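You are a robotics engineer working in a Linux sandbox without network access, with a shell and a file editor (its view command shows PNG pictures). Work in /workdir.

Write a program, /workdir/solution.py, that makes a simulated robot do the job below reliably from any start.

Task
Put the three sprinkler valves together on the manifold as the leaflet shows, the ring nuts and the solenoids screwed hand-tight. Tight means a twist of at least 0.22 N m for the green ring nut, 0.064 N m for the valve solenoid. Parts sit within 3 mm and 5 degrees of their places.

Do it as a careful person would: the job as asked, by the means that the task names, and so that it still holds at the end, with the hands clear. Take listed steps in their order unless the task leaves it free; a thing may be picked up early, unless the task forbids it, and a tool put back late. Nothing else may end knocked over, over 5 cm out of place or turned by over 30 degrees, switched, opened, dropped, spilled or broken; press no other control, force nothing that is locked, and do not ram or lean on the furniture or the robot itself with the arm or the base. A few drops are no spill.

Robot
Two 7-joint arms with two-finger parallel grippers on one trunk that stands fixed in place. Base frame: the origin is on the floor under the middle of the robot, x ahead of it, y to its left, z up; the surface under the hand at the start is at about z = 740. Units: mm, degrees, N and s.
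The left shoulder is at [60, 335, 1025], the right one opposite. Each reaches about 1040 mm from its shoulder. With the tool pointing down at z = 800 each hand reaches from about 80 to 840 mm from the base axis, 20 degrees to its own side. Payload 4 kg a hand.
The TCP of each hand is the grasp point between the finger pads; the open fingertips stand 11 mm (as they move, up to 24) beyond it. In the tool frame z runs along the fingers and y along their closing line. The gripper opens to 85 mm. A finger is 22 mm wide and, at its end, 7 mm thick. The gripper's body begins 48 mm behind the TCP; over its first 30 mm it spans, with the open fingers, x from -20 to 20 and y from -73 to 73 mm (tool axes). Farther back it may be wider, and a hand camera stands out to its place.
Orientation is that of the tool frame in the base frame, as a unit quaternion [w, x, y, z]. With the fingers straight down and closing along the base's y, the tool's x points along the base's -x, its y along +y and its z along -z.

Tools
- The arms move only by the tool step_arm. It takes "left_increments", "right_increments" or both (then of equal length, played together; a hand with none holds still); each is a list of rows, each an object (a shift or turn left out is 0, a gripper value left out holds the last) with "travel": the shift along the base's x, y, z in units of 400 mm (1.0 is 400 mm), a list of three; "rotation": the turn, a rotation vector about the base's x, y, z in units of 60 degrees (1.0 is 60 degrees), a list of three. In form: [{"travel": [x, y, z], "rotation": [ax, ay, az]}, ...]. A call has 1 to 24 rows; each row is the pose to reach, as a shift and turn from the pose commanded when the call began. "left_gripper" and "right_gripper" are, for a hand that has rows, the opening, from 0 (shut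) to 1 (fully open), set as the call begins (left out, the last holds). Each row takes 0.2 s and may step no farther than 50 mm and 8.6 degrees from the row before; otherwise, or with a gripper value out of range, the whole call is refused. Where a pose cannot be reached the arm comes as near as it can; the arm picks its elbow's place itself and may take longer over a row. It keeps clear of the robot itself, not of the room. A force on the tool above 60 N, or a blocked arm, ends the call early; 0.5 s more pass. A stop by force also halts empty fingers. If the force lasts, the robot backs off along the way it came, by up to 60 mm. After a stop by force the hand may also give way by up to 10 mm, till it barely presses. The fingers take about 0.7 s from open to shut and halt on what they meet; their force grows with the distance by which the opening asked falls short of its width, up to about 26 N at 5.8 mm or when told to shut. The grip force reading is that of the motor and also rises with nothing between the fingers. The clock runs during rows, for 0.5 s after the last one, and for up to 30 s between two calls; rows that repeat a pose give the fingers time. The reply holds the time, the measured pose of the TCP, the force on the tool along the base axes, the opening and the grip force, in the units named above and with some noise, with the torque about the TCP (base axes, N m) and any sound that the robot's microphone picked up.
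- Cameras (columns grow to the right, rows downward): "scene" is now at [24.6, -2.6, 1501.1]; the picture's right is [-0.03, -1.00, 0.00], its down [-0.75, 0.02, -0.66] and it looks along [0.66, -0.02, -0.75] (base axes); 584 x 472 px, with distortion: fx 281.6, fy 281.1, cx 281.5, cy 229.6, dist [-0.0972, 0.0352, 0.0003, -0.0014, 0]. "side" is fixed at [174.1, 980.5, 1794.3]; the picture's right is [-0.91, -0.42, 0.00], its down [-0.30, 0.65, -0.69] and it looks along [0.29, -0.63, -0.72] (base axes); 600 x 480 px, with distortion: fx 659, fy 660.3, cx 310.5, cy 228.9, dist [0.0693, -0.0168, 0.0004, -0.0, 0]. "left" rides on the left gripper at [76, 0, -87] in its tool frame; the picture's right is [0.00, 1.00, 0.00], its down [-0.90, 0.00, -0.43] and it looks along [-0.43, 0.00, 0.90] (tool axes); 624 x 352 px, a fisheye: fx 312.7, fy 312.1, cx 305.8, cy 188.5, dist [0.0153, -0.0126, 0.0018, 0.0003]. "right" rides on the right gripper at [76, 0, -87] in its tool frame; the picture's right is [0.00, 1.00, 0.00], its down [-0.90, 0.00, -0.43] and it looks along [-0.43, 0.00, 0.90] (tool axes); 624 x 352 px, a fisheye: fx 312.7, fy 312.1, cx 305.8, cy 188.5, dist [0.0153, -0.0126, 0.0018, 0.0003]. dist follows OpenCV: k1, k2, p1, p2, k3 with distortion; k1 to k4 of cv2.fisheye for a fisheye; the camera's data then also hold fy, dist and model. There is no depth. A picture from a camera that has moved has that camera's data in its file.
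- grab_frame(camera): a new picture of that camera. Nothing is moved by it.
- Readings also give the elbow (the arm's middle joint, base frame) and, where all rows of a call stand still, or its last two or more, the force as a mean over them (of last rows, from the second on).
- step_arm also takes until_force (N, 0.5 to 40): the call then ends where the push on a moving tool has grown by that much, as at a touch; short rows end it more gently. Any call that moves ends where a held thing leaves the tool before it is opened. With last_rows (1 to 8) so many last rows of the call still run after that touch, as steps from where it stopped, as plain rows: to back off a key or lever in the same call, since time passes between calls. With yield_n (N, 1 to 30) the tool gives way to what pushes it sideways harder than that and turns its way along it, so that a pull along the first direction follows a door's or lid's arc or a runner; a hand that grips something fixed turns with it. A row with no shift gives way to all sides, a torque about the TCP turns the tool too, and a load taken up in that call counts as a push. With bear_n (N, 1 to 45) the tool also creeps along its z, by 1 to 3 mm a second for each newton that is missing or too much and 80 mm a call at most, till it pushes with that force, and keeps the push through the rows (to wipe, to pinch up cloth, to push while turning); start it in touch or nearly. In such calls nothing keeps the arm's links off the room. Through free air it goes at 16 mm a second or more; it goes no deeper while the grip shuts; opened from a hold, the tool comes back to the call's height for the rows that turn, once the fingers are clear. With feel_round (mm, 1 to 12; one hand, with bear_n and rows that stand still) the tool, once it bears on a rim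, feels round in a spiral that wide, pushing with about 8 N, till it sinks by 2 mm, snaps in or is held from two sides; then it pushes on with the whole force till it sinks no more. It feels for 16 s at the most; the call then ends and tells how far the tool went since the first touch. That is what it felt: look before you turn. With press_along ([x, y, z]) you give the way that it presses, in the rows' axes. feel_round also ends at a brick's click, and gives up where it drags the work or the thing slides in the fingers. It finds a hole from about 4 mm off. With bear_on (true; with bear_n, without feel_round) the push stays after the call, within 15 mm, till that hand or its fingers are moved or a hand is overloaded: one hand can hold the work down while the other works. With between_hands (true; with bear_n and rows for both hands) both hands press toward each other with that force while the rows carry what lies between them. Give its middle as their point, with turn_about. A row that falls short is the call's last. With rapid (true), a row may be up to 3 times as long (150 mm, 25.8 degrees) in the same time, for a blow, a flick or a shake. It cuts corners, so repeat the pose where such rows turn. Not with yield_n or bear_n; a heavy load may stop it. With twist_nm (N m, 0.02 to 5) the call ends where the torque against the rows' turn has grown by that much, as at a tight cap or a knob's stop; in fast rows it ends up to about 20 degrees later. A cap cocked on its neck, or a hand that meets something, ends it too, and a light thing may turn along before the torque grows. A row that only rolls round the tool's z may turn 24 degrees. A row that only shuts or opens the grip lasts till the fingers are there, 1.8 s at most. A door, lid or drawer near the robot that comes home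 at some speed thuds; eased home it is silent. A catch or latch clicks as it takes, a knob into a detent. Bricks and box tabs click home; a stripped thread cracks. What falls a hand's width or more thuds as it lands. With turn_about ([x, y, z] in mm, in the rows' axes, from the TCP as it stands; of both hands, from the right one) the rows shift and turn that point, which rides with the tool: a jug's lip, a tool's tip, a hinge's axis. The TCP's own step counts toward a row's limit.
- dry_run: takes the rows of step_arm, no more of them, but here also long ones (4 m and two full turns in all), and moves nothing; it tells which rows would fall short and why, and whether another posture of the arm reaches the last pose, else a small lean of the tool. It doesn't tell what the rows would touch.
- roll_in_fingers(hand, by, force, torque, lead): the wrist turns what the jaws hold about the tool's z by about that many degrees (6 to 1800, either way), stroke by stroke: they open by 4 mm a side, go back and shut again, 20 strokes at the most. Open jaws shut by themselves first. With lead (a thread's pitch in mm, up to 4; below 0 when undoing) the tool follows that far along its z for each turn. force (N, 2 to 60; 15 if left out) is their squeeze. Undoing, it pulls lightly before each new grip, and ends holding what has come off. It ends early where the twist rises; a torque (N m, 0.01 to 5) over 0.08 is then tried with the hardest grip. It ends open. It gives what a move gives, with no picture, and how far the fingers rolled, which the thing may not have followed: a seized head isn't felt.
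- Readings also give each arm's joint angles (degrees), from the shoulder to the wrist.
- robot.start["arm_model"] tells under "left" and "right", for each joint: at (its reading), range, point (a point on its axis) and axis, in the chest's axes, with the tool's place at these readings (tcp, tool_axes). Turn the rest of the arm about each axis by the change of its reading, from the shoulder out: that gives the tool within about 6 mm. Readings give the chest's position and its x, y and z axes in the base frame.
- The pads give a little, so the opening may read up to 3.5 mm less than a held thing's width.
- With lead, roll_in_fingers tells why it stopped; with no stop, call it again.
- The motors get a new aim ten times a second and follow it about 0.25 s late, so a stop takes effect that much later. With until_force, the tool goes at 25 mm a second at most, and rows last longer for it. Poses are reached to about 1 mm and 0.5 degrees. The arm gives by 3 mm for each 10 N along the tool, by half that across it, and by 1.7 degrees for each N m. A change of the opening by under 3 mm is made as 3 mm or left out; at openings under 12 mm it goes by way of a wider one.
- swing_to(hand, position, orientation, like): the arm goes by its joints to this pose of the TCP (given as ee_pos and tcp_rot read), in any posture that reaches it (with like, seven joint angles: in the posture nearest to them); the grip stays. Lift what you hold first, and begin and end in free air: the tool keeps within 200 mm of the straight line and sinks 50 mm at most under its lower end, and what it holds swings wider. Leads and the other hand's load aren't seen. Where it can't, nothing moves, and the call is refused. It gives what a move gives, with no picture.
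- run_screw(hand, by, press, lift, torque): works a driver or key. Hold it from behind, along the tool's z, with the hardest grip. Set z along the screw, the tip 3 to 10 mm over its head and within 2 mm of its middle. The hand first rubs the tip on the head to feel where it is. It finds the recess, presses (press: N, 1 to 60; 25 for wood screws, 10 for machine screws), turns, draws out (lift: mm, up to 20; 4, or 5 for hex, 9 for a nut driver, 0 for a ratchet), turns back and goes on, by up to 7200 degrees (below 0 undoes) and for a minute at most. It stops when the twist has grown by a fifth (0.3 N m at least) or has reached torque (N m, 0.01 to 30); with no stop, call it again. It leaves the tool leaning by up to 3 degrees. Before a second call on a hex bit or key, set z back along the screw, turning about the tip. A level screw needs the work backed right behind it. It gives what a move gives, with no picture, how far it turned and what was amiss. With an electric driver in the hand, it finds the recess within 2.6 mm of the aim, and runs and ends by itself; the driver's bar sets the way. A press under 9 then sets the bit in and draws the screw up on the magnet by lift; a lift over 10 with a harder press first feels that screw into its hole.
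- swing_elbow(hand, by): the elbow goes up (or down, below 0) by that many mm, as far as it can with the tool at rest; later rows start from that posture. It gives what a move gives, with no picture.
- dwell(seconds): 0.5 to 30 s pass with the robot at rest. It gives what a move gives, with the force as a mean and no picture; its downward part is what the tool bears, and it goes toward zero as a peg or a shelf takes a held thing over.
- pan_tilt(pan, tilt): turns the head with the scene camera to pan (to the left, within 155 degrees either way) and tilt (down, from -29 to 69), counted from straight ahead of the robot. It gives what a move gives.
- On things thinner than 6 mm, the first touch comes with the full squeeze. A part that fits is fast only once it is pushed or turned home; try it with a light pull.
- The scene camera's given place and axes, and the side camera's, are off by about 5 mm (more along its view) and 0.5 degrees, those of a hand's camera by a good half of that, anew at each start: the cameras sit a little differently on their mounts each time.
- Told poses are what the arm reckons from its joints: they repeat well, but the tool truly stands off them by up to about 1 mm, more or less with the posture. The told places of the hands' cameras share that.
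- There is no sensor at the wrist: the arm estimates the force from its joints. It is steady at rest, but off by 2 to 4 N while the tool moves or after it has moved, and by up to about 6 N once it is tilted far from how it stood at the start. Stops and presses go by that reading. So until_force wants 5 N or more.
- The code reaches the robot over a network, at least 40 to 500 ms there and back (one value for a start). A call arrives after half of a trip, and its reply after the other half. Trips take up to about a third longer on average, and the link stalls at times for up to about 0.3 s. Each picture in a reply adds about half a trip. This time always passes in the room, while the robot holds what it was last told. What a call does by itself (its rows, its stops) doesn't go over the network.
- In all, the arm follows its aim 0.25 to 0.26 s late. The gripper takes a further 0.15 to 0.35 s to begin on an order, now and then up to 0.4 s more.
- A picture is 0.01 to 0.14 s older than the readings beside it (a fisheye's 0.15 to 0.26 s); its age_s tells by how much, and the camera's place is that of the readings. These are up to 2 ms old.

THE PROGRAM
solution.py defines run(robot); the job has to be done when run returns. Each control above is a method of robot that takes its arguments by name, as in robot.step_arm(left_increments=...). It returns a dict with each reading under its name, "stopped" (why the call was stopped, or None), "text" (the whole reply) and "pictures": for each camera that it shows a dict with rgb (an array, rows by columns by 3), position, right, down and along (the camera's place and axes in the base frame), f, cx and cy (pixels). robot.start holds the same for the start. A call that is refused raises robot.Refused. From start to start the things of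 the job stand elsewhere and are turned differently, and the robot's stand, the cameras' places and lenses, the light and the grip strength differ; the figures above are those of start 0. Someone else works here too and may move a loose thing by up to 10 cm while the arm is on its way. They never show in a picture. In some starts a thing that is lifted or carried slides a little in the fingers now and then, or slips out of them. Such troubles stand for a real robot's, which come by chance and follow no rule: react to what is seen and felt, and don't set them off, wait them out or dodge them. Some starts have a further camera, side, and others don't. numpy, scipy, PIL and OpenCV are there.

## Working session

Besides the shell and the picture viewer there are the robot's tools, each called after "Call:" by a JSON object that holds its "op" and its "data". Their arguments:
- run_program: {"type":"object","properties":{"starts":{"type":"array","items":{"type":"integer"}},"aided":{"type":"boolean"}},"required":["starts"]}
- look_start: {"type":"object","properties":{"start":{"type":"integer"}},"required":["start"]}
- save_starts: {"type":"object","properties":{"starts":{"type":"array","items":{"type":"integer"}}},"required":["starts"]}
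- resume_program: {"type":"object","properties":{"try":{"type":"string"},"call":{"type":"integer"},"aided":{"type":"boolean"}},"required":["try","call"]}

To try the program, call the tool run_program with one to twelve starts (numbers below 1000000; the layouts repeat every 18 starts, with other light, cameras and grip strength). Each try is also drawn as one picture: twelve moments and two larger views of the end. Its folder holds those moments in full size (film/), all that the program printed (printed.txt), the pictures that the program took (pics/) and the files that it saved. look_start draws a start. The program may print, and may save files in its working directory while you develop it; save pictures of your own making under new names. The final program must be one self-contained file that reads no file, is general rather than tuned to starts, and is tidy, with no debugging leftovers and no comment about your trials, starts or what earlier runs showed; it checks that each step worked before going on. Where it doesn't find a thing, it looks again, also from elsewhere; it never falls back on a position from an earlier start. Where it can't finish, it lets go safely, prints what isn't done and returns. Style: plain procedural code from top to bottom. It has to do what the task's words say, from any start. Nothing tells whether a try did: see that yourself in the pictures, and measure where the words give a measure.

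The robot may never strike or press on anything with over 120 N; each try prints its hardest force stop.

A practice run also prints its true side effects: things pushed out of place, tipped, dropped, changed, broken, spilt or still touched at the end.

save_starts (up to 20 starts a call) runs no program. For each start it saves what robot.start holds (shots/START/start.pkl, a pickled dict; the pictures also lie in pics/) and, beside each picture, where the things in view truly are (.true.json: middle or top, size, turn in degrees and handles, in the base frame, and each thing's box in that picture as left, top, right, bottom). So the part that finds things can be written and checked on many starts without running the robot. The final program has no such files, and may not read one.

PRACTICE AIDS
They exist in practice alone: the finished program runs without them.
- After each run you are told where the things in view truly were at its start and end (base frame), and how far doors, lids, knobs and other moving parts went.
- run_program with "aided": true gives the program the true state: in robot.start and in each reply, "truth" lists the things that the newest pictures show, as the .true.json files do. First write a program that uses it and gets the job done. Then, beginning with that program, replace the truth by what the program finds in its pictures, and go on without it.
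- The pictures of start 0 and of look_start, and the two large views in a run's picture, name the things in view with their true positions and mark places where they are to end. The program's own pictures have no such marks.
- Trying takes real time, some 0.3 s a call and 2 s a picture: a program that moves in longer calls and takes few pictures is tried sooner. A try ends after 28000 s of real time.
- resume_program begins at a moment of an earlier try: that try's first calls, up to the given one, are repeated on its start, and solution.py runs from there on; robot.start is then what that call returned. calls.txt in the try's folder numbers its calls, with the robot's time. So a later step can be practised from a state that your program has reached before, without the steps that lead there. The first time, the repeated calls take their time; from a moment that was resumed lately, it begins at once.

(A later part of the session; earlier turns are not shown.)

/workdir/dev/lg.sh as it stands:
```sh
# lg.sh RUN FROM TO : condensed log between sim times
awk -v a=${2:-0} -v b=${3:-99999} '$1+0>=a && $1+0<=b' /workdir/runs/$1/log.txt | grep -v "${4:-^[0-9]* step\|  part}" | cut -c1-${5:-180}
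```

Call:
{"op": "run_program", "data": {"starts": [150,153,154,155,156,157,158,159,160,161,168,171], "aided": true}}

```text
start 150: the program ran to its end; ended at 1572 s after 798 calls; force stops 0; side effects: none; picture: runs/032_start150/film.png
truly, at the start (base frame, mm): sprinkler manifold middle [607.0, 245.0, 773.0], turned 77.0 degrees; valve diaphragm middle [633.0, 593.0, 753.0], turned 66.0 degrees; valve spring middle [460.0, 600.0, 749.0], turned 164.0 degrees; valve bonnet middle [552.0, 4.0, 756.0], turned 92.0 degrees; valve diaphragm middle [457.0, 461.0, 753.0], turned -170.0 degrees; valve spring middle [724.0, 503.0, 749.0], turned -124.0 degrees; valve bonnet middle [646.0, 3.0, 756.0], turned -59.0 degrees; valve diaphragm middle [550.0, 487.0, 753.0], turned -98.0 degrees; valve spring middle [697.0, 461.0, 749.0], turned 39.0 degrees; valve bonnet middle [391.0, 77.0, 756.0], turned -54.0 degrees; green ring nut middle [472.0, -12.0, 749.0], turned -63.0 degrees; valve solenoid middle [380.0, 416.0, 754.0], turned 14.0 degrees; green ring nut middle [516.0, -179.0, 749.0], turned -22.0 degrees; valve solenoid middle [404.0, 580.0, 754.0], turned -46.0 degrees; green ring nut middle [620.0, -89.0, 749.0], turned 77.0 degrees; valve solenoid middle [351.0, 290.0, 754.0], turned 178.0 degrees
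truly, at the end (base frame, mm): sprinkler manifold middle [617.0, 246.0, 773.0], turned 77.0 degrees; valve diaphragm middle [653.0, 335.0, 800.0], turned 34.0 degrees; valve spring middle [654.0, 335.0, 808.0], turned 133.0 degrees; valve bonnet middle [653.0, 335.0, 816.0], turned 137.0 degrees; valve diaphragm middle [611.0, 150.0, 800.0], turned 159.0 degrees; valve spring middle [632.0, 242.0, 808.0], turned -126.0 degrees; valve bonnet middle [611.0, 150.0, 816.0], turned -44.0 degrees; valve diaphragm middle [632.0, 242.0, 800.0], turned -129.0 degrees; valve spring middle [611.0, 149.0, 808.0], turned 21.0 degrees; valve bonnet middle [632.0, 242.0, 816.0], turned -24.0 degrees; green ring nut middle [632.0, 242.0, 805.0], turned 139.0 degrees; valve solenoid middle [611.0, 150.0, 849.0], turned -132.0 degrees; green ring nut middle [653.0, 335.0, 805.0], turned 167.0 degrees; valve solenoid middle [632.0, 242.0, 849.0], turned 102.0 degrees; green ring nut middle [611.0, 150.0, 805.0], turned -95.0 degrees; valve solenoid middle [553.0, 524.0, 763.0], turned 131.0 degrees
Giving up: no solenoid within reach
Not done: BEDS solenoid

start 153: the program ran to its end; ended at 1785 s after 889 calls; force stops 0; side effects: none; picture: runs/032_start153/film.png
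truly, at the start (base frame, mm): sprinkler manifold middle [571.0, 20.0, 773.0], turned -89.0 degrees; valve diaphragm middle [509.0, 362.0, 753.0], turned 31.0 degrees; valve spring middle [643.0, 294.0, 749.0], turned -17.0 degrees; valve bonnet middle [314.0, -101.0, 756.0], turned -112.0 degrees; valve diaphragm middle [438.0, -10.0, 753.0], turned 32.0 degrees; valve spring middle [429.0, 111.0, 749.0], turned 172.0 degrees; valve bonnet middle [295.0, -384.0, 756.0], turned -122.0 degrees; valve diaphragm middle [608.0, 368.0, 753.0], turned 56.0 degrees; valve spring middle [532.0, 225.0, 749.0], turned -32.0 degrees; valve bonnet middle [633.0, -191.0, 756.0], turned 110.0 degrees; green ring nut middle [390.0, -311.0, 749.0], turned -159.0 degrees; valve solenoid middle [280.0, 265.0, 754.0], turned 45.0 degrees; green ring nut middle [477.0, -326.0, 749.0], turned 172.0 degrees; valve solenoid middle [266.0, 167.0, 754.0], turned 16.0 degrees; green ring nut middle [415.0, -121.0, 749.0], turned -54.0 degrees; valve solenoid middle [354.0, -236.0, 754.0], turned -159.0 degrees
truly, at the end (base frame, mm): sprinkler manifold middle [577.0, 22.0, 773.0], turned -89.0 degrees; valve diaphragm middle [563.0, 22.0, 800.0], turned -11.0 degrees; valve spring middle [563.0, 22.0, 808.0], turned -44.0 degrees; valve bonnet middle [561.0, 117.0, 816.0], turned -81.0 degrees; valve diaphragm middle [561.0, 116.0, 800.0], turned 47.0 degrees; valve spring middle [564.0, -73.0, 808.0], turned 154.0 degrees; valve bonnet middle [565.0, -73.0, 816.0], turned -63.0 degrees; valve diaphragm middle [564.0, -73.0, 800.0], turned 7.0 degrees; valve spring middle [561.0, 116.0, 808.0], turned -44.0 degrees; valve bonnet middle [563.0, 22.0, 816.0], turned 155.0 degrees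; green ring nut middle [564.0, -73.0, 805.0], turned 61.0 degrees; valve solenoid middle [563.0, 22.0, 849.0], turned 34.0 degrees; green ring nut middle [562.0, 22.0, 805.0], turned 45.0 degrees; valve solenoid middle [561.0, 117.0, 849.0], turned -160.0 degrees; green ring nut middle [561.0, 117.0, 805.0], turned 149.0 degrees; valve solenoid middle [565.0, -73.0, 849.0], turned -72.0 degrees
All three valves are built, and their ring nuts and solenoids are tight.

start 154: the program ran to its end; ended at 1633 s after 761 calls; force stops 0; side effects: none; picture: runs/032_start154/film.png
truly, at the start (base frame, mm): sprinkler manifold middle [499.0, 110.0, 773.0], turned -92.0 degrees; valve diaphragm middle [300.0, 178.0, 753.0], turned 156.0 degrees; valve spring middle [501.0, 479.0, 749.0], turned 47.0 degrees; valve bonnet middle [370.0, -81.0, 756.0], turned 92.0 degrees; valve diaphragm middle [345.0, 366.0, 753.0], turned 79.0 degrees; valve spring middle [552.0, 363.0, 749.0], turned 133.0 degrees; valve bonnet middle [581.0, -270.0, 756.0], turned 39.0 degrees; valve diaphragm middle [581.0, 459.0, 753.0], turned 120.0 degrees; valve spring middle [628.0, 215.0, 749.0], turned -112.0 degrees; valve bonnet middle [576.0, -130.0, 756.0], turned 33.0 degrees; green ring nut middle [366.0, -299.0, 749.0], turned 36.0 degrees; valve solenoid middle [315.0, 295.0, 754.0], turned -102.0 degrees; green ring nut middle [443.0, -165.0, 749.0], turned -116.0 degrees; valve solenoid middle [607.0, 318.0, 754.0], turned 109.0 degrees; green ring nut middle [763.0, -143.0, 749.0], turned -158.0 degrees; valve solenoid middle [300.0, 11.0, 754.0], turned 122.0 degrees
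truly, at the end (base frame, mm): sprinkler manifold middle [500.0, 111.0, 773.0], turned -92.0 degrees; valve diaphragm middle [482.0, 17.0, 800.0], turned 141.0 degrees; valve spring middle [489.0, 207.0, 808.0], turned 17.0 degrees; valve bonnet middle [489.0, 206.0, 816.0], turned 122.0 degrees; valve diaphragm middle [489.0, 207.0, 800.0], turned 48.0 degrees; valve spring middle [486.0, 113.0, 808.0], turned 106.0 degrees; valve bonnet middle [482.0, 17.0, 816.0], turned 39.0 degrees; valve diaphragm middle [486.0, 112.0, 800.0], turned 77.0 degrees; valve spring middle [482.0, 16.0, 808.0], turned -141.0 degrees; valve bonnet middle [486.0, 112.0, 816.0], turned 33.0 degrees; green ring nut middle [485.0, 112.0, 805.0], turned -120.0 degrees; valve solenoid middle [489.0, 206.0, 849.0], turned -131.0 degrees; green ring nut middle [489.0, 206.0, 805.0], turned 89.0 degrees; valve solenoid middle [482.0, 17.0, 849.0], turned 161.0 degrees; green ring nut middle [482.0, 17.0, 805.0], turned 13.0 degrees; valve solenoid middle [486.0, 112.0, 849.0], turned -179.0 degrees
All three valves are built, and their ring nuts and solenoids are tight.

start 155: the program ran to its end; ended at 1668 s after 826 calls; force stops 0; side effects: none; picture: runs/032_start155/film.png
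truly, at the start (base frame, mm): sprinkler manifold middle [635.0, 76.0, 773.0], turned -90.0 degrees; valve diaphragm middle [516.0, 374.0, 753.0], turned -128.0 degrees; valve spring middle [522.0, 145.0, 749.0], turned 71.0 degrees; valve bonnet middle [497.0, -120.0, 756.0], turned 64.0 degrees; valve diaphragm middle [871.0, 364.0, 753.0], turned -5.0 degrees; valve spring middle [641.0, 284.0, 749.0], turned -156.0 degrees; valve bonnet middle [579.0, -161.0, 756.0], turned -50.0 degrees; valve diaphragm middle [595.0, 487.0, 753.0], turned 79.0 degrees; valve spring middle [763.0, 174.0, 749.0], turned 82.0 degrees; valve bonnet middle [760.0, -152.0, 756.0], turned 158.0 degrees; green ring nut middle [454.0, -210.0, 749.0], turned 19.0 degrees; valve solenoid middle [455.0, 368.0, 754.0], turned 12.0 degrees; green ring nut middle [495.0, -346.0, 749.0], turned 15.0 degrees; valve solenoid middle [550.0, 292.0, 754.0], turned 180.0 degrees; green ring nut middle [593.0, -269.0, 749.0], turned 72.0 degrees; valve solenoid middle [762.0, -43.0, 754.0], turned -92.0 degrees
truly, at the end (base frame, mm): sprinkler manifold middle [635.0, 80.0, 773.0], turned -90.0 degrees; valve diaphragm middle [621.0, 175.0, 800.0], turned -159.0 degrees; valve spring middle [621.0, 81.0, 808.0], turned 161.0 degrees; valve bonnet middle [620.0, 175.0, 816.0], turned 95.0 degrees; valve diaphragm middle [620.0, -15.0, 800.0], turned -47.0 degrees; valve spring middle [620.0, 176.0, 808.0], turned -175.0 degrees; valve bonnet middle [620.0, 80.0, 816.0], turned -21.0 degrees; valve diaphragm middle [620.0, 80.0, 800.0], turned 29.0 degrees; valve spring middle [620.0, -14.0, 808.0], turned 59.0 degrees; valve bonnet middle [620.0, -15.0, 816.0], turned 176.0 degrees; green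 ring nut middle [620.0, 175.0, 805.0], turned -118.0 degrees; valve solenoid middle [620.0, 175.0, 849.0], turned 133.0 degrees; green ring nut middle [620.0, 80.0, 805.0], turned -126.0 degrees; valve solenoid middle [620.0, 80.0, 849.0], turned -168.0 degrees; green ring nut middle [620.0, -15.0, 805.0], turned 170.0 degrees; valve solenoid middle [620.0, -15.0, 849.0], turned 109.0 degrees
All three valves are built, and their ring nuts and solenoids are tight.

start 156: the program ran to its end; ended at 1588 s after 790 calls; force stops 0; side effects: none; picture: runs/032_start156/film.png
truly, at the start (base frame, mm): sprinkler manifold middle [580.0, 200.0, 773.0], turned -90.0 degrees; valve diaphragm middle [859.0, 416.0, 753.0], turned 136.0 degrees; valve spring middle [585.0, 434.0, 749.0], turned -111.0 degrees; valve bonnet middle [672.0, -23.0, 756.0], turned -80.0 degrees; valve diaphragm middle [551.0, 608.0, 753.0], turned 9.0 degrees; valve spring middle [446.0, 487.0, 749.0], turned 178.0 degrees; valve bonnet middle [454.0, -155.0, 756.0], turned 114.0 degrees; valve diaphragm middle [739.0, 82.0, 753.0], turned -8.0 degrees; valve spring middle [687.0, 130.0, 749.0], turned -98.0 degrees; valve bonnet middle [662.0, -150.0, 756.0], turned -108.0 degrees; green ring nut middle [563.0, -151.0, 749.0], turned -86.0 degrees; valve solenoid middle [691.0, 346.0, 754.0], turned -75.0 degrees; green ring nut middle [548.0, -49.0, 749.0], turned -172.0 degrees; valve solenoid middle [453.0, -2.0, 754.0], turned -130.0 degrees; green ring nut middle [348.0, -81.0, 749.0], turned -166.0 degrees; valve solenoid middle [365.0, 19.0, 754.0], turned -60.0 degrees
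truly, at the end (base frame, mm): sprinkler manifold middle [578.0, 195.0, 773.0], turned -90.0 degrees; valve diaphragm middle [563.0, 100.0, 800.0], turned 120.0 degrees; valve spring middle [564.0, 99.0, 808.0], turned -142.0 degrees; valve bonnet middle [563.0, 290.0, 816.0], turned -50.0 degrees; valve diaphragm middle [562.0, 290.0, 800.0], turned -22.0 degrees; valve spring middle [562.0, 194.0, 808.0], turned 149.0 degrees; valve bonnet middle [562.0, 195.0, 816.0], turned 144.0 degrees; valve diaphragm middle [563.0, 195.0, 800.0], turned -5.0 degrees; valve spring middle [563.0, 289.0, 808.0], turned -86.0 degrees; valve bonnet middle [563.0, 100.0, 816.0], turned -74.0 degrees; green ring nut middle [563.0, 100.0, 805.0], turned 16.0 degrees; valve solenoid middle [562.0, 195.0, 849.0], turned -79.0 degrees; green ring nut middle [562.0, 290.0, 805.0], turned 32.0 degrees; valve solenoid middle [563.0, 100.0, 849.0], turned -88.0 degrees; green ring nut middle [563.0, 195.0, 805.0], turned 51.0 degrees; valve solenoid middle [563.0, 290.0, 849.0], turned -112.0 degrees
All three valves are built, and their ring nuts and solenoids are tight.

start 157: the program ran to its end; ended at 1826 s after 747 calls; force stops 0; side effects: none; picture: runs/032_start157/film.png
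truly, at the start (base frame, mm): sprinkler manifold middle [530.0, 200.0, 773.0], turned -90.0 degrees; valve diaphragm middle [557.0, 425.0, 753.0], turned -44.0 degrees; valve spring middle [657.0, 234.0, 749.0], turned -8.0 degrees; valve bonnet middle [339.0, 59.0, 756.0], turned -162.0 degrees; valve diaphragm middle [391.0, 354.0, 753.0], turned 26.0 degrees; valve spring middle [753.0, 406.0, 749.0], turned -128.0 degrees; valve bonnet middle [601.0, -31.0, 756.0], turned -161.0 degrees; valve diaphragm middle [505.0, 584.0, 753.0], turned 91.0 degrees; valve spring middle [432.0, 429.0, 749.0], turned -160.0 degrees; valve bonnet middle [644.0, -168.0, 756.0], turned 26.0 degrees; green ring nut middle [456.0, -6.0, 749.0], turned -118.0 degrees; valve solenoid middle [426.0, 485.0, 754.0], turned -105.0 degrees; green ring nut middle [472.0, -119.0, 749.0], turned 40.0 degrees; valve solenoid middle [420.0, 174.0, 754.0], turned 95.0 degrees; green ring nut middle [358.0, -63.0, 749.0], turned 80.0 degrees; valve solenoid middle [357.0, -144.0, 754.0], turned 122.0 degrees
truly, at the end (base frame, mm): sprinkler manifold middle [535.0, 198.0, 773.0], turned -90.0 degrees; valve diaphragm middle [520.0, 198.0, 800.0], turned -76.0 degrees; valve spring middle [522.0, 293.0, 808.0], turned -9.0 degrees; valve bonnet middle [521.0, 198.0, 816.0], turned -128.0 degrees; valve diaphragm middle [521.0, 293.0, 800.0], turned 8.0 degrees; valve bonnet middle [521.0, 293.0, 816.0], turned -132.0 degrees; valve diaphragm middle [520.0, 103.0, 800.0], turned 33.0 degrees; valve spring middle [521.0, 198.0, 808.0], turned 169.0 degrees; valve bonnet middle [520.0, 103.0, 816.0], turned 60.0 degrees; green ring nut middle [520.0, 103.0, 805.0], turned 70.0 degrees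; valve solenoid middle [521.0, 198.0, 849.0], turned -62.0 degrees; green ring nut middle [521.0, 293.0, 805.0], turned -100.0 degrees; valve solenoid middle [520.0, 103.0, 849.0], turned 64.0 degrees; green ring nut middle [520.0, 198.0, 805.0], turned -114.0 degrees; valve solenoid middle [521.0, 293.0, 849.0], turned 78.0 degrees; hose clip middle [870.0, -410.0, 746.0], turned -20.0 degrees
All three valves are built, and their ring nuts and solenoids are tight.

start 158: the program ran to its end; ended at 2202 s after 911 calls; force stops 0; side effects: none; picture: runs/032_start158/film.png
truly, at the start (base frame, mm): sprinkler manifold middle [651.0, 49.0, 773.0], turned -103.0 degrees; valve diaphragm middle [695.0, 346.0, 753.0], turned -115.0 degrees; valve spring middle [521.0, 283.0, 749.0], turned -173.0 degrees; valve bonnet middle [498.0, -54.0, 756.0], turned 96.0 degrees; valve diaphragm middle [759.0, 260.0, 753.0], turned 65.0 degrees; valve spring middle [603.0, 400.0, 749.0], turned -6.0 degrees; valve bonnet middle [728.0, -199.0, 756.0], turned -149.0 degrees; valve diaphragm middle [576.0, 276.0, 753.0], turned 174.0 degrees; valve spring middle [787.0, 413.0, 749.0], turned 143.0 degrees; valve bonnet middle [650.0, -168.0, 756.0], turned -35.0 degrees; green ring nut middle [541.0, -202.0, 749.0], turned -60.0 degrees; valve solenoid middle [556.0, 484.0, 754.0], turned 167.0 degrees; green ring nut middle [420.0, -47.0, 749.0], turned -96.0 degrees; valve solenoid middle [454.0, 418.0, 754.0], turned 55.0 degrees; green ring nut middle [429.0, -151.0, 749.0], turned 89.0 degrees; valve solenoid middle [401.0, 0.0, 754.0], turned 57.0 degrees
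truly, at the end (base frame, mm): sprinkler manifold middle [661.0, 43.0, 773.0], turned -103.0 degrees; valve diaphragm middle [668.0, 139.0, 800.0], turned -126.0 degrees; valve spring middle [669.0, 139.0, 808.0], turned 173.0 degrees; valve bonnet middle [668.0, 140.0, 816.0], turned 125.0 degrees; valve diaphragm middle [646.0, 47.0, 800.0], turned 51.0 degrees; valve spring middle [647.0, 46.0, 808.0], turned -36.0 degrees; valve bonnet middle [647.0, 46.0, 816.0], turned -119.0 degrees; valve diaphragm middle [625.0, -46.0, 800.0], turned 144.0 degrees; valve spring middle [625.0, -46.0, 808.0], turned 94.0 degrees; valve bonnet middle [626.0, -46.0, 816.0], turned 11.0 degrees; green ring nut middle [625.0, -46.0, 805.0], turned 127.0 degrees; valve solenoid middle [647.0, 46.0, 849.0], turned 83.0 degrees; green ring nut middle [647.0, 47.0, 805.0], turned 94.0 degrees; valve solenoid middle [668.0, 140.0, 849.0], turned 71.0 degrees; green ring nut middle [668.0, 139.0, 805.0], turned -67.0 degrees; valve solenoid middle [626.0, -46.0, 849.0], turned -22.0 degrees
All three valves are built, and their ring nuts and solenoids are tight.

start 159: the program ran to its end; ended at 1846 s after 895 calls; force stops 0; side effects: none; picture: runs/032_start159/film.png
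truly, at the start (base frame, mm): sprinkler manifold middle [439.0, 176.0, 773.0], turned -106.0 degrees; valve diaphragm middle [253.0, 480.0, 753.0], turned -104.0 degrees; valve spring middle [255.0, 384.0, 749.0], turned -20.0 degrees; valve bonnet middle [656.0, -161.0, 756.0], turned -127.0 degrees; valve diaphragm middle [534.0, 401.0, 753.0], turned -100.0 degrees; valve spring middle [269.0, 279.0, 749.0], turned -6.0 degrees; valve bonnet middle [289.0, -79.0, 756.0], turned -166.0 degrees; valve diaphragm middle [426.0, 453.0, 753.0], turned 179.0 degrees; valve spring middle [421.0, 543.0, 749.0], turned 113.0 degrees; valve bonnet middle [480.0, -221.0, 756.0], turned -96.0 degrees; green ring nut middle [265.0, -218.0, 749.0], turned -73.0 degrees; valve solenoid middle [227.0, 228.0, 754.0], turned 1.0 degrees; green ring nut middle [457.0, -96.0, 749.0], turned 15.0 degrees; valve solenoid middle [311.0, 484.0, 754.0], turned 120.0 degrees; green ring nut middle [577.0, -65.0, 749.0], turned -72.0 degrees; valve solenoid middle [233.0, 64.0, 754.0], turned -179.0 degrees
truly, at the end (base frame, mm): sprinkler manifold middle [434.0, 172.0, 773.0], turned -104.0 degrees; valve diaphragm middle [396.0, 84.0, 800.0], turned -178.0 degrees; valve spring middle [396.0, 84.0, 808.0], turned -95.0 degrees; valve bonnet middle [396.0, 84.0, 816.0], turned -113.0 degrees; valve diaphragm middle [442.0, 268.0, 800.0], turned -120.0 degrees; valve spring middle [419.0, 176.0, 808.0], turned -21.0 degrees; valve bonnet middle [442.0, 268.0, 816.0], turned -120.0 degrees; valve diaphragm middle [419.0, 176.0, 800.0], turned 132.0 degrees; valve spring middle [443.0, 269.0, 808.0], turned 65.0 degrees; valve bonnet middle [419.0, 176.0, 816.0], turned -35.0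 degrees; green ring nut middle [396.0, 84.0, 805.0], turned 133.0 degrees; valve solenoid middle [396.0, 84.0, 849.0], turned 73.0 degrees; green ring nut middle [419.0, 176.0, 805.0], turned -175.0 degrees; valve solenoid middle [442.0, 268.0, 849.0], turned 61.0 degrees; green ring nut middle [442.0, 268.0, 805.0], turned 119.0 degrees; valve solenoid middle [419.0, 176.0, 849.0], turned 116.0 degrees
All three valves are built, and their ring nuts and solenoids are tight.

start 160: the program ran to its end; ended at 1537 s after 699 calls; force stops 0; side effects: none; picture: runs/032_start160/film.png
truly, at the start (base frame, mm): sprinkler manifold middle [480.0, 200.0, 773.0], turned -90.0 degrees; valve diaphragm middle [562.0, 472.0, 753.0], turned 108.0 degrees; valve spring middle [555.0, 554.0, 749.0], turned 15.0 degrees; valve bonnet middle [613.0, 87.0, 756.0], turned 179.0 degrees; valve diaphragm middle [408.0, 423.0, 753.0], turned 172.0 degrees; valve spring middle [595.0, 289.0, 749.0], turned 178.0 degrees; valve bonnet middle [318.0, -26.0, 756.0], turned -40.0 degrees; valve diaphragm middle [328.0, 426.0, 753.0], turned 91.0 degrees; valve spring middle [265.0, 321.0, 749.0], turned -28.0 degrees; valve bonnet middle [589.0, -129.0, 756.0], turned -142.0 degrees; green ring nut middle [359.0, -218.0, 749.0], turned -23.0 degrees; valve solenoid middle [371.0, 525.0, 754.0], turned -122.0 degrees; green ring nut middle [403.0, -38.0, 749.0], turned -69.0 degrees; valve solenoid middle [255.0, -33.0, 754.0], turned 71.0 degrees; green ring nut middle [544.0, -26.0, 749.0], turned 165.0 degrees; valve solenoid middle [356.0, 64.0, 754.0], turned 23.0 degrees
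truly, at the end (base frame, mm): sprinkler manifold middle [483.0, 198.0, 773.0], turned -90.0 degrees; valve diaphragm middle [468.0, 198.0, 800.0], turned 77.0 degrees; valve spring middle [468.0, 293.0, 808.0], turned -18.0 degrees; valve bonnet middle [468.0, 293.0, 816.0], turned -166.0 degrees; valve diaphragm middle [467.0, 293.0, 800.0], turned 157.0 degrees; valve spring middle [469.0, 198.0, 808.0], turned 160.0 degrees; valve bonnet middle [467.0, 103.0, 816.0], turned -23.0 degrees; valve diaphragm middle [467.0, 103.0, 800.0], turned 47.0 degrees; valve spring middle [467.0, 103.0, 808.0], turned -58.0 degrees; valve bonnet middle [468.0, 198.0, 816.0], turned -127.0 degrees; green ring nut middle [467.0, 103.0, 805.0], turned -177.0 degrees; valve solenoid middle [468.0, 293.0, 849.0], turned -133.0 degrees; green ring nut middle [468.0, 198.0, 805.0], turned 133.0 degrees; valve solenoid middle [467.0, 103.0, 849.0], turned 70.0 degrees; green ring nut middle [468.0, 293.0, 805.0], turned 9.0 degrees; valve solenoid middle [468.0, 198.0, 849.0], turned 63.0 degrees
All three valves are built, and their ring nuts and solenoids are tight.

start 161: the program ran to its end; ended at 1587 s after 718 calls; force stops 0; side effects: none; picture: runs/032_start161/film.png
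truly, at the start (base frame, mm): sprinkler manifold middle [520.0, 265.0, 773.0], turned 110.0 degrees; valve diaphragm middle [400.0, 572.0, 753.0], turned 78.0 degrees; valve spring middle [288.0, 458.0, 749.0], turned -167.0 degrees; valve bonnet middle [418.0, -262.0, 756.0], turned -163.0 degrees; valve diaphragm middle [510.0, 479.0, 753.0], turned 29.0 degrees; valve spring middle [293.0, 370.0, 749.0], turned 158.0 degrees; valve bonnet middle [340.0, 48.0, 756.0], turned 67.0 degrees; valve diaphragm middle [655.0, 484.0, 753.0], turned -135.0 degrees; valve spring middle [340.0, 456.0, 749.0], turned 0.0 degrees; valve bonnet middle [571.0, 33.0, 756.0], turned -72.0 degrees; green ring nut middle [492.0, -167.0, 749.0], turned 173.0 degrees; valve solenoid middle [273.0, -59.0, 754.0], turned 19.0 degrees; green ring nut middle [461.0, 34.0, 749.0], turned 165.0 degrees; valve solenoid middle [257.0, 58.0, 754.0], turned 161.0 degrees; green ring nut middle [600.0, -80.0, 749.0], turned 4.0 degrees; valve solenoid middle [430.0, -90.0, 754.0], turned -66.0 degrees
truly, at the end (base frame, mm): sprinkler manifold middle [526.0, 259.0, 773.0], turned 109.0 degrees; valve diaphragm middle [539.0, 264.0, 800.0], turned 28.0 degrees; valve spring middle [539.0, 264.0, 808.0], turned 140.0 degrees; valve bonnet middle [508.0, 353.0, 816.0], turned -90.0 degrees; valve diaphragm middle [571.0, 174.0, 800.0], turned -19.0 degrees; valve spring middle [508.0, 353.0, 808.0], turned 112.0 degrees; valve bonnet middle [540.0, 263.0, 816.0], turned 95.0 degrees; valve diaphragm middle [508.0, 353.0, 800.0], turned -151.0 degrees; valve bonnet middle [572.0, 174.0, 816.0], turned -57.0 degrees; green ring nut middle [508.0, 353.0, 805.0], turned 36.0 degrees; valve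 solenoid middle [508.0, 353.0, 849.0], turned 37.0 degrees; green ring nut middle [571.0, 174.0, 805.0], turned -7.0 degrees; valve solenoid middle [540.0, 263.0, 849.0], turned 17.0 degrees; green ring nut middle [540.0, 264.0, 805.0], turned 113.0 degrees; valve solenoid middle [572.0, 174.0, 849.0], turned -91.0 degrees; hose clip middle [820.0, -410.0, 746.0], turned -20.0 degrees
All three valves are built, and their ring nuts and solenoids are tight.

start 168: the program ran to its end; ended at 1817 s after 811 calls; force stops 0; side effects: none; picture: runs/032_start168/film.png
truly, at the start (base frame, mm): sprinkler manifold middle [607.0, 245.0, 773.0], turned 77.0 degrees; valve diaphragm middle [634.0, 593.0, 753.0], turned 66.0 degrees; valve spring middle [460.0, 600.0, 749.0], turned 164.0 degrees; valve bonnet middle [552.0, 4.0, 756.0], turned 92.0 degrees; valve diaphragm middle [457.0, 461.0, 753.0], turned -170.0 degrees; valve spring middle [725.0, 503.0, 749.0], turned -124.0 degrees; valve bonnet middle [646.0, 3.0, 756.0], turned -59.0 degrees; valve diaphragm middle [550.0, 487.0, 753.0], turned -99.0 degrees; valve spring middle [698.0, 461.0, 749.0], turned 39.0 degrees; valve bonnet middle [391.0, 77.0, 756.0], turned -54.0 degrees; green ring nut middle [472.0, -12.0, 749.0], turned -63.0 degrees; valve solenoid middle [380.0, 416.0, 754.0], turned 14.0 degrees; green ring nut middle [516.0, -179.0, 749.0], turned -22.0 degrees; valve solenoid middle [405.0, 579.0, 754.0], turned -46.0 degrees; green ring nut middle [620.0, -89.0, 749.0], turned 77.0 degrees; valve solenoid middle [351.0, 289.0, 754.0], turned 178.0 degrees
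truly, at the end (base frame, mm): sprinkler manifold middle [614.0, 253.0, 773.0], turned 76.0 degrees; valve diaphragm middle [651.0, 342.0, 800.0], turned 39.0 degrees; valve spring middle [629.0, 249.0, 808.0], turned 82.0 degrees; valve bonnet middle [651.0, 341.0, 816.0], turned 142.0 degrees; valve diaphragm middle [606.0, 157.0, 800.0], turned 163.0 degrees; valve spring middle [607.0, 157.0, 808.0], turned -150.0 degrees; valve bonnet middle [606.0, 156.0, 816.0], turned -45.0 degrees; valve diaphragm middle [629.0, 249.0, 800.0], turned -128.0 degrees; valve spring middle [651.0, 342.0, 808.0], turned 55.0 degrees; valve bonnet middle [629.0, 249.0, 816.0], turned -25.0 degrees; green ring nut middle [629.0, 249.0, 805.0], turned 52.0 degrees; valve solenoid middle [629.0, 249.0, 849.0], turned 73.0 degrees; green ring nut middle [651.0, 342.0, 805.0], turned 166.0 degrees; valve solenoid middle [606.0, 156.0, 849.0], turned -109.0 degrees; green ring nut middle [606.0, 157.0, 805.0], turned -97.0 degrees; valve solenoid middle [651.0, 341.0, 849.0], turned -144.0 degrees
All three valves are built, and their ring nuts and solenoids are tight.

start 171: the program ran to its end; ended at 1747 s after 846 calls; force stops 0; side effects: none; picture: runs/032_start171/film.png
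truly, at the start (base frame, mm): sprinkler manifold middle [571.0, 20.0, 773.0], turned -89.0 degrees; valve diaphragm middle [509.0, 362.0, 753.0], turned 31.0 degrees; valve spring middle [643.0, 294.0, 749.0], turned -17.0 degrees; valve bonnet middle [314.0, -101.0, 756.0], turned -112.0 degrees; valve diaphragm middle [438.0, -10.0, 753.0], turned 32.0 degrees; valve spring middle [429.0, 111.0, 749.0], turned 172.0 degrees; valve bonnet middle [295.0, -384.0, 756.0], turned -122.0 degrees; valve diaphragm middle [608.0, 368.0, 753.0], turned 56.0 degrees; valve spring middle [532.0, 225.0, 749.0], turned -32.0 degrees; valve bonnet middle [633.0, -191.0, 756.0], turned 110.0 degrees; green ring nut middle [390.0, -311.0, 749.0], turned -159.0 degrees; valve solenoid middle [280.0, 265.0, 754.0], turned 45.0 degrees; green ring nut middle [477.0, -326.0, 749.0], turned 172.0 degrees; valve solenoid middle [266.0, 167.0, 754.0], turned 16.0 degrees; green ring nut middle [415.0, -121.0, 749.0], turned -54.0 degrees; valve solenoid middle [354.0, -236.0, 754.0], turned -159.0 degrees
truly, at the end (base frame, mm): sprinkler manifold middle [576.0, 19.0, 773.0], turned -89.0 degrees; valve diaphragm middle [561.0, 18.0, 800.0], turned -16.0 degrees; valve spring middle [563.0, -77.0, 808.0], turned -45.0 degrees; valve bonnet middle [559.0, 113.0, 816.0], turned -81.0 degrees; valve diaphragm middle [559.0, 113.0, 800.0], turned 48.0 degrees; valve spring middle [559.0, 113.0, 808.0], turned 173.0 degrees; valve bonnet middle [563.0, -77.0, 816.0], turned -62.0 degrees; valve diaphragm middle [563.0, -77.0, 800.0], turned 11.0 degrees; valve spring middle [562.0, 18.0, 808.0], turned -65.0 degrees; valve bonnet middle [561.0, 18.0, 816.0], turned 155.0 degrees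; green ring nut middle [563.0, -77.0, 805.0], turned 33.0 degrees; valve solenoid middle [563.0, -77.0, 849.0], turned 18.0 degrees; green ring nut middle [561.0, 18.0, 805.0], turned 44.0 degrees; valve solenoid middle [561.0, 18.0, 849.0], turned -100.0 degrees; green ring nut middle [559.0, 113.0, 805.0], turned 148.0 degrees; valve solenoid middle [559.0, 113.0, 849.0], turned 96.0 degrees
All three valves are built, and their ring nuts and solenoids are tight.
```

```bash
cd /workdir; grep TROUBLE runs/032_*/log.txt | cut -c1-140; bash dev/lg.sh 032_start150 1330 1600 "step\|guess\|fixture\|elbow" 250 | head -80
```

```text
runs/032_start150/log.txt:177 TROUBLE no clear way for the left hand
runs/032_start150/log.txt:1442 TROUBLE the solenoid is not where it was seen
runs/032_start150/log.txt:1480 TROUBLE no solenoid within reach
runs/032_start150/log.txt:1521 TROUBLE no solenoid within reach
runs/032_start150/log.txt:1563 TROUBLE no solenoid within reach
runs/032_start153/log.txt:330 TROUBLE no clear way for the right hand
runs/032_start153/log.txt:431 TROUBLE the solenoid is not where it was seen
runs/032_start153/log.txt:841 TROUBLE the bonnet is not where it was seen
runs/032_start153/log.txt:1381 TROUBLE the solenoid is not where it was seen
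runs/032_start156/log.txt:169 TROUBLE the fingers missed the bonnet
runs/032_start156/log.txt:1229 TROUBLE the solenoid is not where it was seen
runs/032_start158/log.txt:1625 TROUBLE the solenoid is not where it was seen
runs/032_start158/log.txt:1722 TROUBLE the solenoid slipped out of the fingers
runs/032_start158/log.txt:1754 TROUBLE the solenoid slipped out of the fingers
runs/032_start158/log.txt:1773 TROUBLE the solenoid is not where it was seen
runs/032_start158/log.txt:1979 TROUBLE the solenoid is not where it was seen
runs/032_start159/log.txt:215 TROUBLE the nut slipped out of the fingers
runs/032_start159/log.txt:317 TROUBLE the nut does not go into its place
runs/032_start160/log.txt:1350 TROUBLE the solenoid is not where it was seen
runs/032_start168/log.txt:192 TROUBLE the fingers missed the bonnet
runs/032_start168/log.txt:406 TROUBLE the solenoid slipped out of the fingers
runs/032_start168/log.txt:463 TROUBLE the solenoid is not where it was seen
runs/032_start168/log.txt:1602 TROUBLE the solenoid slipped out of the fingers
runs/032_start171/log.txt:129 TROUBLE the fingers missed the spring
1341 twist solenoid 39.27 z 864.50 [0.09 0.08 0.07] stopped in row 23 (left hand): the torque grew by the amount
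1347 twist solenoid 14.24 z 864.40 [ 0.2   0.22 -0.04] 
1354 twist solenoid 43.14 z 864.30 [-0.15  0.1   0.  ] 
1359 twist solenoid 23.90 z 864.20 [-0.14  0.08 -0.01] stopped in row 14 (left hand): the torque grew by the amount
1360 twist solenoid 0.00 z 864.20 [-0.1   0.11 -0.01] stopped in row 3 (left hand): the torque grew by the amount 
1368 VIEW 72 left
1368 manifold {at: [631.7 242.4   0. ], yaw: 79.33, fit: 0.64}
1368 on valve 0 solenoid [614.7 148.9 848.5] [ 0.61 -0.19  0.  ] share 0.64
1368 on valve 1 solenoid [633.  241.7 848.5] [ 1.31 -0.71  0.  ] share 0.66
1368 on valve 2 bonnet [650.2 335.2 816.5] [ 0.91 -0.55  0.  ] share 0.70
1368 ===== build solenoid 2
1368 CHOICE solenoid [352.5 289.9 754. ] left [348.5 289.9 767.9 180.    0. ] False 56.03
1376 VIEW 73 left
1376 measured solenoid [351.5 289.4 754. ] lean 90.00 -91.69 like 0.56 TRUTH d=[-0.53  0.6   0.  ] tilt 90
1376 GRASP solenoid left [347.5 289.5 767.9 178.3   0. ] False cost 56.01 opening 67
1388 SET DOWN solenoid [500.8 474.1 767.7 210.   -0.1] lean 90.00 (464.53, 0.04, 34.38, 192.53, 1335.99)
1400 CHOICE solenoid [504. 476. 754.] left [509.4 466.6 769.7 120.   25. ] True 21.41
1404 VIEW 74 left
1404 measured solenoid [504.6 474.3 754. ] lean 90.00 -59.82 like 0.66 TRUTH d=[-0.59  1.66  0.  ] tilt 90
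1404 GRASP solenoid left [510.  465.  769.7 120.2  25. ] True cost 21.35 opening 47.60
1417 SET DOWN solenoid [544.1 537.8 775.3 120.  -64.9] lean 0.00 (575.06, 58.26, 79.95, 30.22, 1171.87)
1432 CHOICE solenoid [552.  524.  763.5] left [552.  524.  779.7 135.    0. ] True 0.36
1436 VIEW 75 left
1442 VIEW 76 left
1442   part diaphragm [550.  528.5 753. ] 0 1.00 like 0.29 range 185
1442 TROUBLE the solenoid is not where it was seen
1442 ===== build solenoid 2
1451 VIEW 77 right
1456 VIEW 78 right
1466 VIEW 79 left
1470 VIEW 80 left
1475 VIEW 81 left
1480 VIEW 82 left
1480   part diaphragm [550.  528.5 753. ] 0 1.00 like 0.29 range 700
1480 TROUBLE no solenoid within reach
1480 ===== build solenoid 2
1493 VIEW 83 right
1497 VIEW 84 right
1508 VIEW 85 left
1512 VIEW 86 left
1517 VIEW 87 left
1521 VIEW 88 left
1521   part diaphragm [550.  528.5 753. ] 0 1.00 like 0.29 range 700
1521 TROUBLE no solenoid within reach
1521 ===== build solenoid 2
1535 VIEW 89 right
1539 VIEW 90 right
1550 VIEW 91 left
1554 VIEW 92 left
1559 VIEW 93 left
1563 VIEW 94 left
1563   part bonnet [808.6 445.  758.1] 45 -0.41 like 0.82 range 625
1563   part diaphragm [550.  528.5 753. ] 0 1.00 like 0.29 range 700
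1563 TROUBLE no solenoid within reach
1563 ===== withdraw
```

```bash
cd /workdir; cat src/b_vision.py
```

```text
# ---------------------------------------------------------------- geometry

def unit(v):
    return v / (np.linalg.norm(v, axis=-1, keepdims=True) + 1e-12)


def heading(angle):
    return np.array([np.cos(np.radians(angle)), np.sin(np.radians(angle)), 0.0])


def bearing(v):
    return np.degrees(np.arctan2(v[1], v[0]))


def wrapped(angle):
    return (angle + 180) % 360 - 180


def angle_between(a, b):
    return np.degrees(np.arccos(np.clip(a @ b, -1, 1)))


def apart(a, b):
    """Distance between two places, seen from above."""
    return np.hypot(a[0] - b[0], a[1] - b[1])


def at_height(place, z):
    return np.array([place[0], place[1], z], float)


def turned(yaw):
    return np.column_stack([heading(yaw), heading(yaw + 90), UP])


def frame_along(axis, toward):
    """Columns x, y, z with z along the axis and x as near to 'toward' as it can be."""
    side = unit(np.cross(axis, toward + np.array([1e-6, 2e-6, 3e-6])))
    return np.column_stack([np.cross(side, axis), side, axis])


def grid(half, step):
    """Level shifts that fill a square."""
    x, y = np.meshgrid(*[np.arange(-half, half + step / 2, step)] * 2, indexing="ij")
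    return np.column_stack([x.ravel(), y.ravel(), np.zeros(x.size)])


def length(kind):
    return SHAPES[kind][-1][1]


def radius(kind):
    return max(ring[2] for ring in SHAPES[kind])


def leaning(lean, way):
    return np.cos(np.radians(lean)) * UP + np.sin(np.radians(lean)) * heading(way)


def standing(part):
    return part["axis"][2] > 0.99


def fallen(part):
    return abs(angle_between(part["axis"], UP) - RESTS[part["kind"]][0]) > 10


def resting_height(kind, axis):
    """How high a part's middle is over the surface that it lies on."""
    sag = np.hypot(axis[0], axis[1])
    return max(outer * sag - (z - length(kind) / 2) * axis[2]
               for bottom, top, outer, _, _ in SHAPES[kind] for z in (bottom, top))


def ring_at(kind, points):
    """The ring that each point (from the thing's middle, z along it) lies in, or -1."""
    r, z = np.hypot(points[..., 0], points[..., 1]), points[..., 2] + length(kind) / 2
    index = np.full(r.shape, -1)
    for i, (bottom, top, outer, inner, _) in enumerate(SHAPES[kind]):
        index[(z >= bottom) & (z <= top) & (r < outer - 0.05) & (r >= inner + 0.05 * (inner > 0))] = i
    return index


def hull_points(kind, middle, axis):
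    """Points on the rims of a part's rings."""
    rims = [outer * heading(angle) + (z - length(kind) / 2) * UP
            for bottom, top, outer, _, _ in SHAPES[kind] for z in (bottom, top) for angle in range(0, 360, 20)]
    return middle + np.array(rims) @ frame_along(axis, heading(45)).T


# ---------------------------------------------------------------- pictures

def project(view, points):
    q = (points - view["position"]) @ view["axes"].T
    r = np.hypot(q[..., 0], q[..., 1]) + 1e-9
    angle = np.arctan2(r, q[..., 2])
    scale = angle * np.polyval([*view["dist"][3::-1], 1.0], np.minimum(angle, 1.3) ** 2) / r
    return q[..., :2] * scale[..., None] * view["focal"] + view["centre"]


def on_plane(view, pixels, z):
    """Where the rays through these pixels reach the height z."""
    bent = (np.asarray(pixels, float) - view["centre"]) / view["focal"]
    r = np.linalg.norm(bent, axis=-1, keepdims=True) + 1e-9
    angle = r
    for _ in range(4):
        angle = r / np.polyval([*view["dist"][3::-1], 1.0], angle ** 2)
    ray = np.concatenate([bent / r * np.sin(angle), np.cos(angle)], -1) @ view["axes"]
    return view["position"] + ray * (z - view["position"][2]) / np.minimum(ray[..., 2:], -0.05)


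def sample(image, pixels):
    """The image at a list, or a table, of pixels; zero outside it."""
    table = (pixels if pixels.ndim == 3 else pixels[None]).astype(np.float32)
    values = cv2.remap(image, table[..., 0], table[..., 1], cv2.INTER_LINEAR)
    return values if pixels.ndim == 3 else values[0]


def in_sight(view, pixels):
    return sample(view["open"], pixels) > 0.99


def hide(view, mask, points):
    """Clears a mask over the picture where a convex thing shows."""
    ahead = points[unit(points - view["position"]) @ view["axes"][2] > 0.1]
    if len(ahead):
        outline = cv2.convexHull(np.round(project(view, ahead)).astype(np.int32))
        cv2.fillConvexPoly(view[mask], outline, 0)
        cv2.polylines(view[mask], [outline], True, 0, 5)


def table_colour(rgb):
    image = cv2.GaussianBlur(rgb.astype(np.float32), (0, 0), 1.5) + 4
    red, green, blue = np.moveaxis(image, -1, 0)
    return np.median(image[(red > 1.35 * green) & (green < 1.35 * blue) & (red > 40)], axis=0) - 4


def full_gain(colour):
    return np.sum((np.array(COLOURS[colour]) - COLOURS["table"]) ** 2)


def read_colours(view, table):
    """Adds to a view where it shows bare table, and how much better than that each colour explains a pixel."""
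    view["smooth"] = cv2.GaussianBlur(view["rgb"].astype(np.float32), (0, 0), 0.7)
    r, g, b = np.moveaxis(np.log(view["smooth"] * np.float32([150, 84, 78] / table) + 5), -1, 0)
    red = np.clip((r - g - 0.13) / 0.25, 0, 1)
    green = np.clip((g - np.maximum(r, b) - 0.03) / 0.15, 0, 1)
    yellow = np.clip((g - b - 0.12) / 0.55, 0, 1) * (1 - green)
    bare = red * (1 - yellow)
    lighting = (cv2.blur(g * bare, (41, 41)) + 0.02 * np.log(89)) / (cv2.blur(bare, (41, 41)) + 0.02)
    view["look"] = np.dstack([red, green, yellow, np.clip(g - lighting, -0.8, 0.8)]).astype(np.float32)
    misfit = {name: ((view["look"] - np.float32(colour)) ** 2).sum(-1) for name, colour in COLOURS.items()}
    view["gain"] = {name: misfit["table"] - misfit[name] for name in COLOURS}
    view["bare"], view["tint"], view["floor"] = bare.astype(np.float32), np.dstack([(r - g) / 2, g - b]), TABLE


# ---------------------------------------------------------------- finding things by their colours

@lru_cache(maxsize=None)
def appearance(kind, aspect):
    """A part as seen from 'aspect' degrees off its axis: points by colour, the area of each, and a halo round it."""
    step = radius(kind) / 9
    reach = np.hypot(radius(kind), length(kind) / 2) + 7
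    across, depth = np.arange(-reach, reach, step), np.arange(reach, -reach, -0.7)
    eye = np.array([np.sin(np.radians(aspect)), 0.0, np.cos(np.radians(aspect))])
    plane = across[:, None, None] * np.cross(heading(90), eye) + across[None, :, None] * heading(90)
    rings = ring_at(kind, plane[:, :, None] + depth[:, None] * eye)
    first = (rings >= 0).argmax(-1)
    ring = np.take_along_axis(rings, first[..., None], -1)[..., 0]
    surface = plane + depth[first][..., None] * eye
    gap = cv2.distanceTransform((ring < 0).astype(np.uint8), cv2.DIST_L2, 3) * step
    patches = [(SHAPES[kind][i][4], surface[ring == i]) for i in np.unique(ring[ring >= 0])]
    return patches, step * step, plane[(gap > 3.5) & (gap < 7)]


def match_part(view, kind, middle, axis, shifts):
    """Slides a part about by the shifts, and gives it at the place where it explains the picture best."""
    eye = unit(view["position"] - middle)
    patches, area, halo = appearance(kind, int(round(angle_between(eye, axis) / 6)) * 6)
    frame = frame_along(axis, eye)
    slides = project(view, middle + shifts) - project(view, middle)
    gain = 0
    for colour, points in patches:
        pixels = project(view, middle + points @ frame.T) + slides[:, None]
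        gain = gain + (sample(view["gain"][colour], pixels) * sample(view["ground"], pixels)).sum(1)
    place = middle + shifts[gain.argmax()]
    inside = project(view, place + np.vstack([points for _, points in patches]) @ frame.T)
    return {"kind": kind, "at": place, "axis": axis, "floor": view["floor"], "range": np.linalg.norm(view["position"] - place),
            "gain": gain.max() * area, "shown": sample(view["ground"], inside).mean(), "bare": sample(view["bare"], inside).mean(),
            "likeness": gain.max() / sum(full_gain(colour) * len(points) for colour, points in patches),
            "halo": project(view, place + halo @ frame.T), "free": 1.0}


def blobs(view):
    """Pixels in the middle of the small things on the table, with each thing's radius."""
    height = view["position"][2] - view["floor"]
    seam, size = round(1.5 * view["focal"][0] / height), 2 * int(12 * view["focal"][0] / height) + 1
    pits = cv2.morphologyEx(view["gain"]["shade"], cv2.MORPH_TOPHAT, np.ones((size, size), np.uint8)) > 0.4
    bare = ((view["bare"] > 0.5) & ~pits) | (view["ground"] == 0)
    bare = cv2.erode(bare.astype(np.uint8), np.ones((2 * seam + 1, 2 * seam + 1), np.uint8))
    _, label, stats, _ = cv2.connectedComponentsWithStats(bare, connectivity=4)
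    holes = stats[:, cv2.CC_STAT_AREA] < (45 * view["focal"][0] / height) ** 2
    depth = cv2.distanceTransform(((label == 0) | holes[label]).astype(np.uint8), cv2.DIST_L2, 5)
    depth = cv2.GaussianBlur(depth, (0, 0), 1.0) - seam
    v, u = np.nonzero((depth > 1.5) & (depth == cv2.dilate(depth, np.ones((size, size), np.uint8))))
    pixels = np.column_stack([u, v]).astype(float)
    ranges = np.linalg.norm(on_plane(view, pixels, view["floor"]) - view["position"], axis=1)
    radii = depth[v, u] * ranges / view["focal"][0]
    keep = (radii > 4) & (radii < 36) & (ranges < min(700, 2 * height))
    return zip(pixels[keep], radii[keep])


def rests(kind):
    return RESTS[kind] if kind in world["upset"] else RESTS[kind][:1]


def match_resting(view, kind, pixel, lean):
    """The best match for a part that lies on the table near a pixel, with this lean in any direction."""
    middle = on_plane(view, pixel, view["floor"] + resting_height(kind, leaning(lean, 0)))
    guesses = [match_part(view, kind, middle, leaning(lean, way), grid(9, 3)) for way in range(0, 360 if lean % 180 else 1, 15)]
    best = max(guesses, key=lambda guess: guess["gain"])
    return match_part(view, kind, best["at"], best["axis"], grid(3, 0.75))


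def stands_free(view, part, neighbours):
    """The share of bare table round a part, leaving out where its neighbours show."""
    view["around"] = view["ground"].copy()
    for neighbour in (known for known in neighbours if known is not part):
        hide(view, "around", hull_points(neighbour["kind"], neighbour["at"], neighbour["axis"]))
    weight = sample(view["around"], part["halo"])
    return np.sum(weight * (sample(view["bare"], part["halo"]) > 0.4)) / max(weight.sum(), 0.5 * len(weight))


def find_parts(view, kinds):
    """The loose parts of these kinds that a picture shows with bare table, or other parts, all round them."""
    found, parts = [], []
    for pixel, size in blobs(view):
        guesses = [match_resting(view, kind, pixel, lean) for kind in kinds for lean in rests(kind)
                   if (0.2 if (kind, lean) == ("nut", 90) else 0.4) < size / radius(kind) < 1.7]
        found += sorted(guesses, key=lambda guess: guess["gain"])[-1:]
    for part in sorted(found, key=lambda part: -part["gain"]):
        whole = part["shown"] > (0.97 if part["kind"] == "spring" else 0.7) - 0.2 * (part["kind"] in world["upset"])
        if part["likeness"] > 0.25 and whole and all(apart(part["at"], known["at"]) > 25 for known in parts):
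            parts.append(part)
    neighbours = [part for part in parts if part["likeness"] > 0.4 and stands_free(view, part, []) > 0.75]
    parts = [{**part, "free": stands_free(view, part, neighbours)} for part in parts]
    return [part for part in parts if part["free"] > (0.62 if part["likeness"] > UNMISTAKABLE[part["kind"]] else 0.85)]


def stack_colours(place, count, rays):
    """The colour that each ray first meets on a valve with 'count' parts on it; not a number where it misses."""
    colours, nearest = np.full((len(rays), 4), np.nan), np.full(len(rays), rays.shape[1])
    for kind in ("valve",) + STACK[:count]:
        rings = ring_at(kind, rays - at_height(place, SEAT[kind] + length(kind) / 2))
        first = (rings >= 0).argmax(1)
        ring = rings[np.arange(len(rays)), first]
        shows = (ring >= 0) & (first < nearest)
        colours[shows], nearest[shows] = np.array([COLOURS[shape[4]] for shape in SHAPES[kind]])[ring[shows]], first[shows]
    return colours


def presence(view, place, kind):
    """Near 0 where the valve at a place looks as it does before it gets this part, and near 1 where it has got it."""
    targets = at_height(place, TABLE + 70) + grid(45, 1.5)
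    rays = targets[:, None] + unit(targets - view["position"])[:, None] * np.arange(-72, 32, 0.8)[:, None]
    before, after = (stack_colours(place, STACK.index(kind) + more, rays) for more in (0, 1))
    pixels = project(view, targets)
    telling = in_sight(view, pixels) & (np.nansum((after - before) ** 2, axis=1) > 0.1)
    change = (after - before)[telling]
    return np.sum((sample(view["look"], pixels) - before)[telling] * change) / (np.sum(change ** 2) + 1)


def pattern(name):
    """Patches of colour that the manifold or the holder shows from above: (colour, height, points)."""
    if name == "manifold":
        valves = []
        for valve, count in enumerate(world["built"]):
            colour, z, size = (3 * [("green", 60, 22)] + [("grey", 72, 16)] + 2 * [("green", 72, 24)])[count]
            ring = np.array([(valve - 1) * VALVE_PITCH * heading(0) + size * heading(angle) for angle in range(0, 360, 20)])
            valves.append((colour, TABLE + z, ring[:, :2]))
        return valves + [("white", TABLE + 45, np.array([(x, y) for x in range(-130, 131, 20) for y in (57, 75)])),
                         ("wood", BOARD[2], np.array([(x, y) for x in (-135, -48, 48, 135) for y in (-55, -40, -25)]))]
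    top = [(x, y) for x in range(-84, 85, 12) for y in (-19, 19)] + [(x, 0) for x in (-84, -30, 30, 84)]
    around = [(x, y) for x in range(-84, 85, 24) for y in (-34, 34)] + [(x, y) for x in (-99, 99) for y in range(-18, 19, 6)]
    return [("wood", HOLDER_TOP, np.array(top)), ("table", TABLE + 9, np.array(around))]


def from_above(views, colour, places):
    """How much the views agree, from 0 to 1, that these places have that colour."""
    total, weight = 0.0, 1e-6
    for view in views:
        pixels = project(view, places)
        value = view["bare"] if colour == "table" else np.clip(view["gain"][colour] / full_gain(colour), 0, 1)
        trust = in_sight(view, pixels) * unit(view["position"] - places)[..., 2] ** 6
        total, weight = total + trust * sample(value.astype(np.float32), pixels), weight + trust
    return (total / weight).astype(np.float32)


def find_fixture(views, name, centre, half, cell, yaws):
    """Searches a square for the manifold or the holder; gives its place, its yaw and how well it fits."""
    shifts = grid(half, cell)
    places = (at_height(centre, 0) + shifts).reshape(2 * [int(np.sqrt(len(shifts)))] + [3])
    layers = [(from_above(views, colour, places + z * UP), points) for colour, z, points in pattern(name)]
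    best, pad, room = {"fit": -1.0}, int(175 / cell), np.ones(places.shape[:2], np.float32)
    if name == "holder":
        across = (places - world["manifold"]["at"]) @ turned(world["manifold"]["yaw"])
        room[(abs(across[..., 0]) < BOARD[1][0]) & (across[..., 1] > BOARD[0][1]) & (across[..., 1] < BOARD[1][1])] = 0
    for yaw in yaws:
        score = room
        for layer, points in layers:
            kernel = np.zeros((2 * pad + 1, 2 * pad + 1), np.float32)
            np.add.at(kernel, tuple(np.round(points @ turned(yaw)[:2, :2].T / cell).astype(int).T + pad), 1 / len(points))
            score = score * cv2.filter2D(layer, -1, kernel, borderType=cv2.BORDER_CONSTANT)
        score = cv2.GaussianBlur(score, (0, 0), 1.0)
        fit = max(score.max(), 0.0) ** (1 / len(layers))
        if fit > best["fit"]:
            best = {"at": places.reshape(-1, 3)[score.argmax()], "yaw": yaw, "fit": fit}
    return best
```

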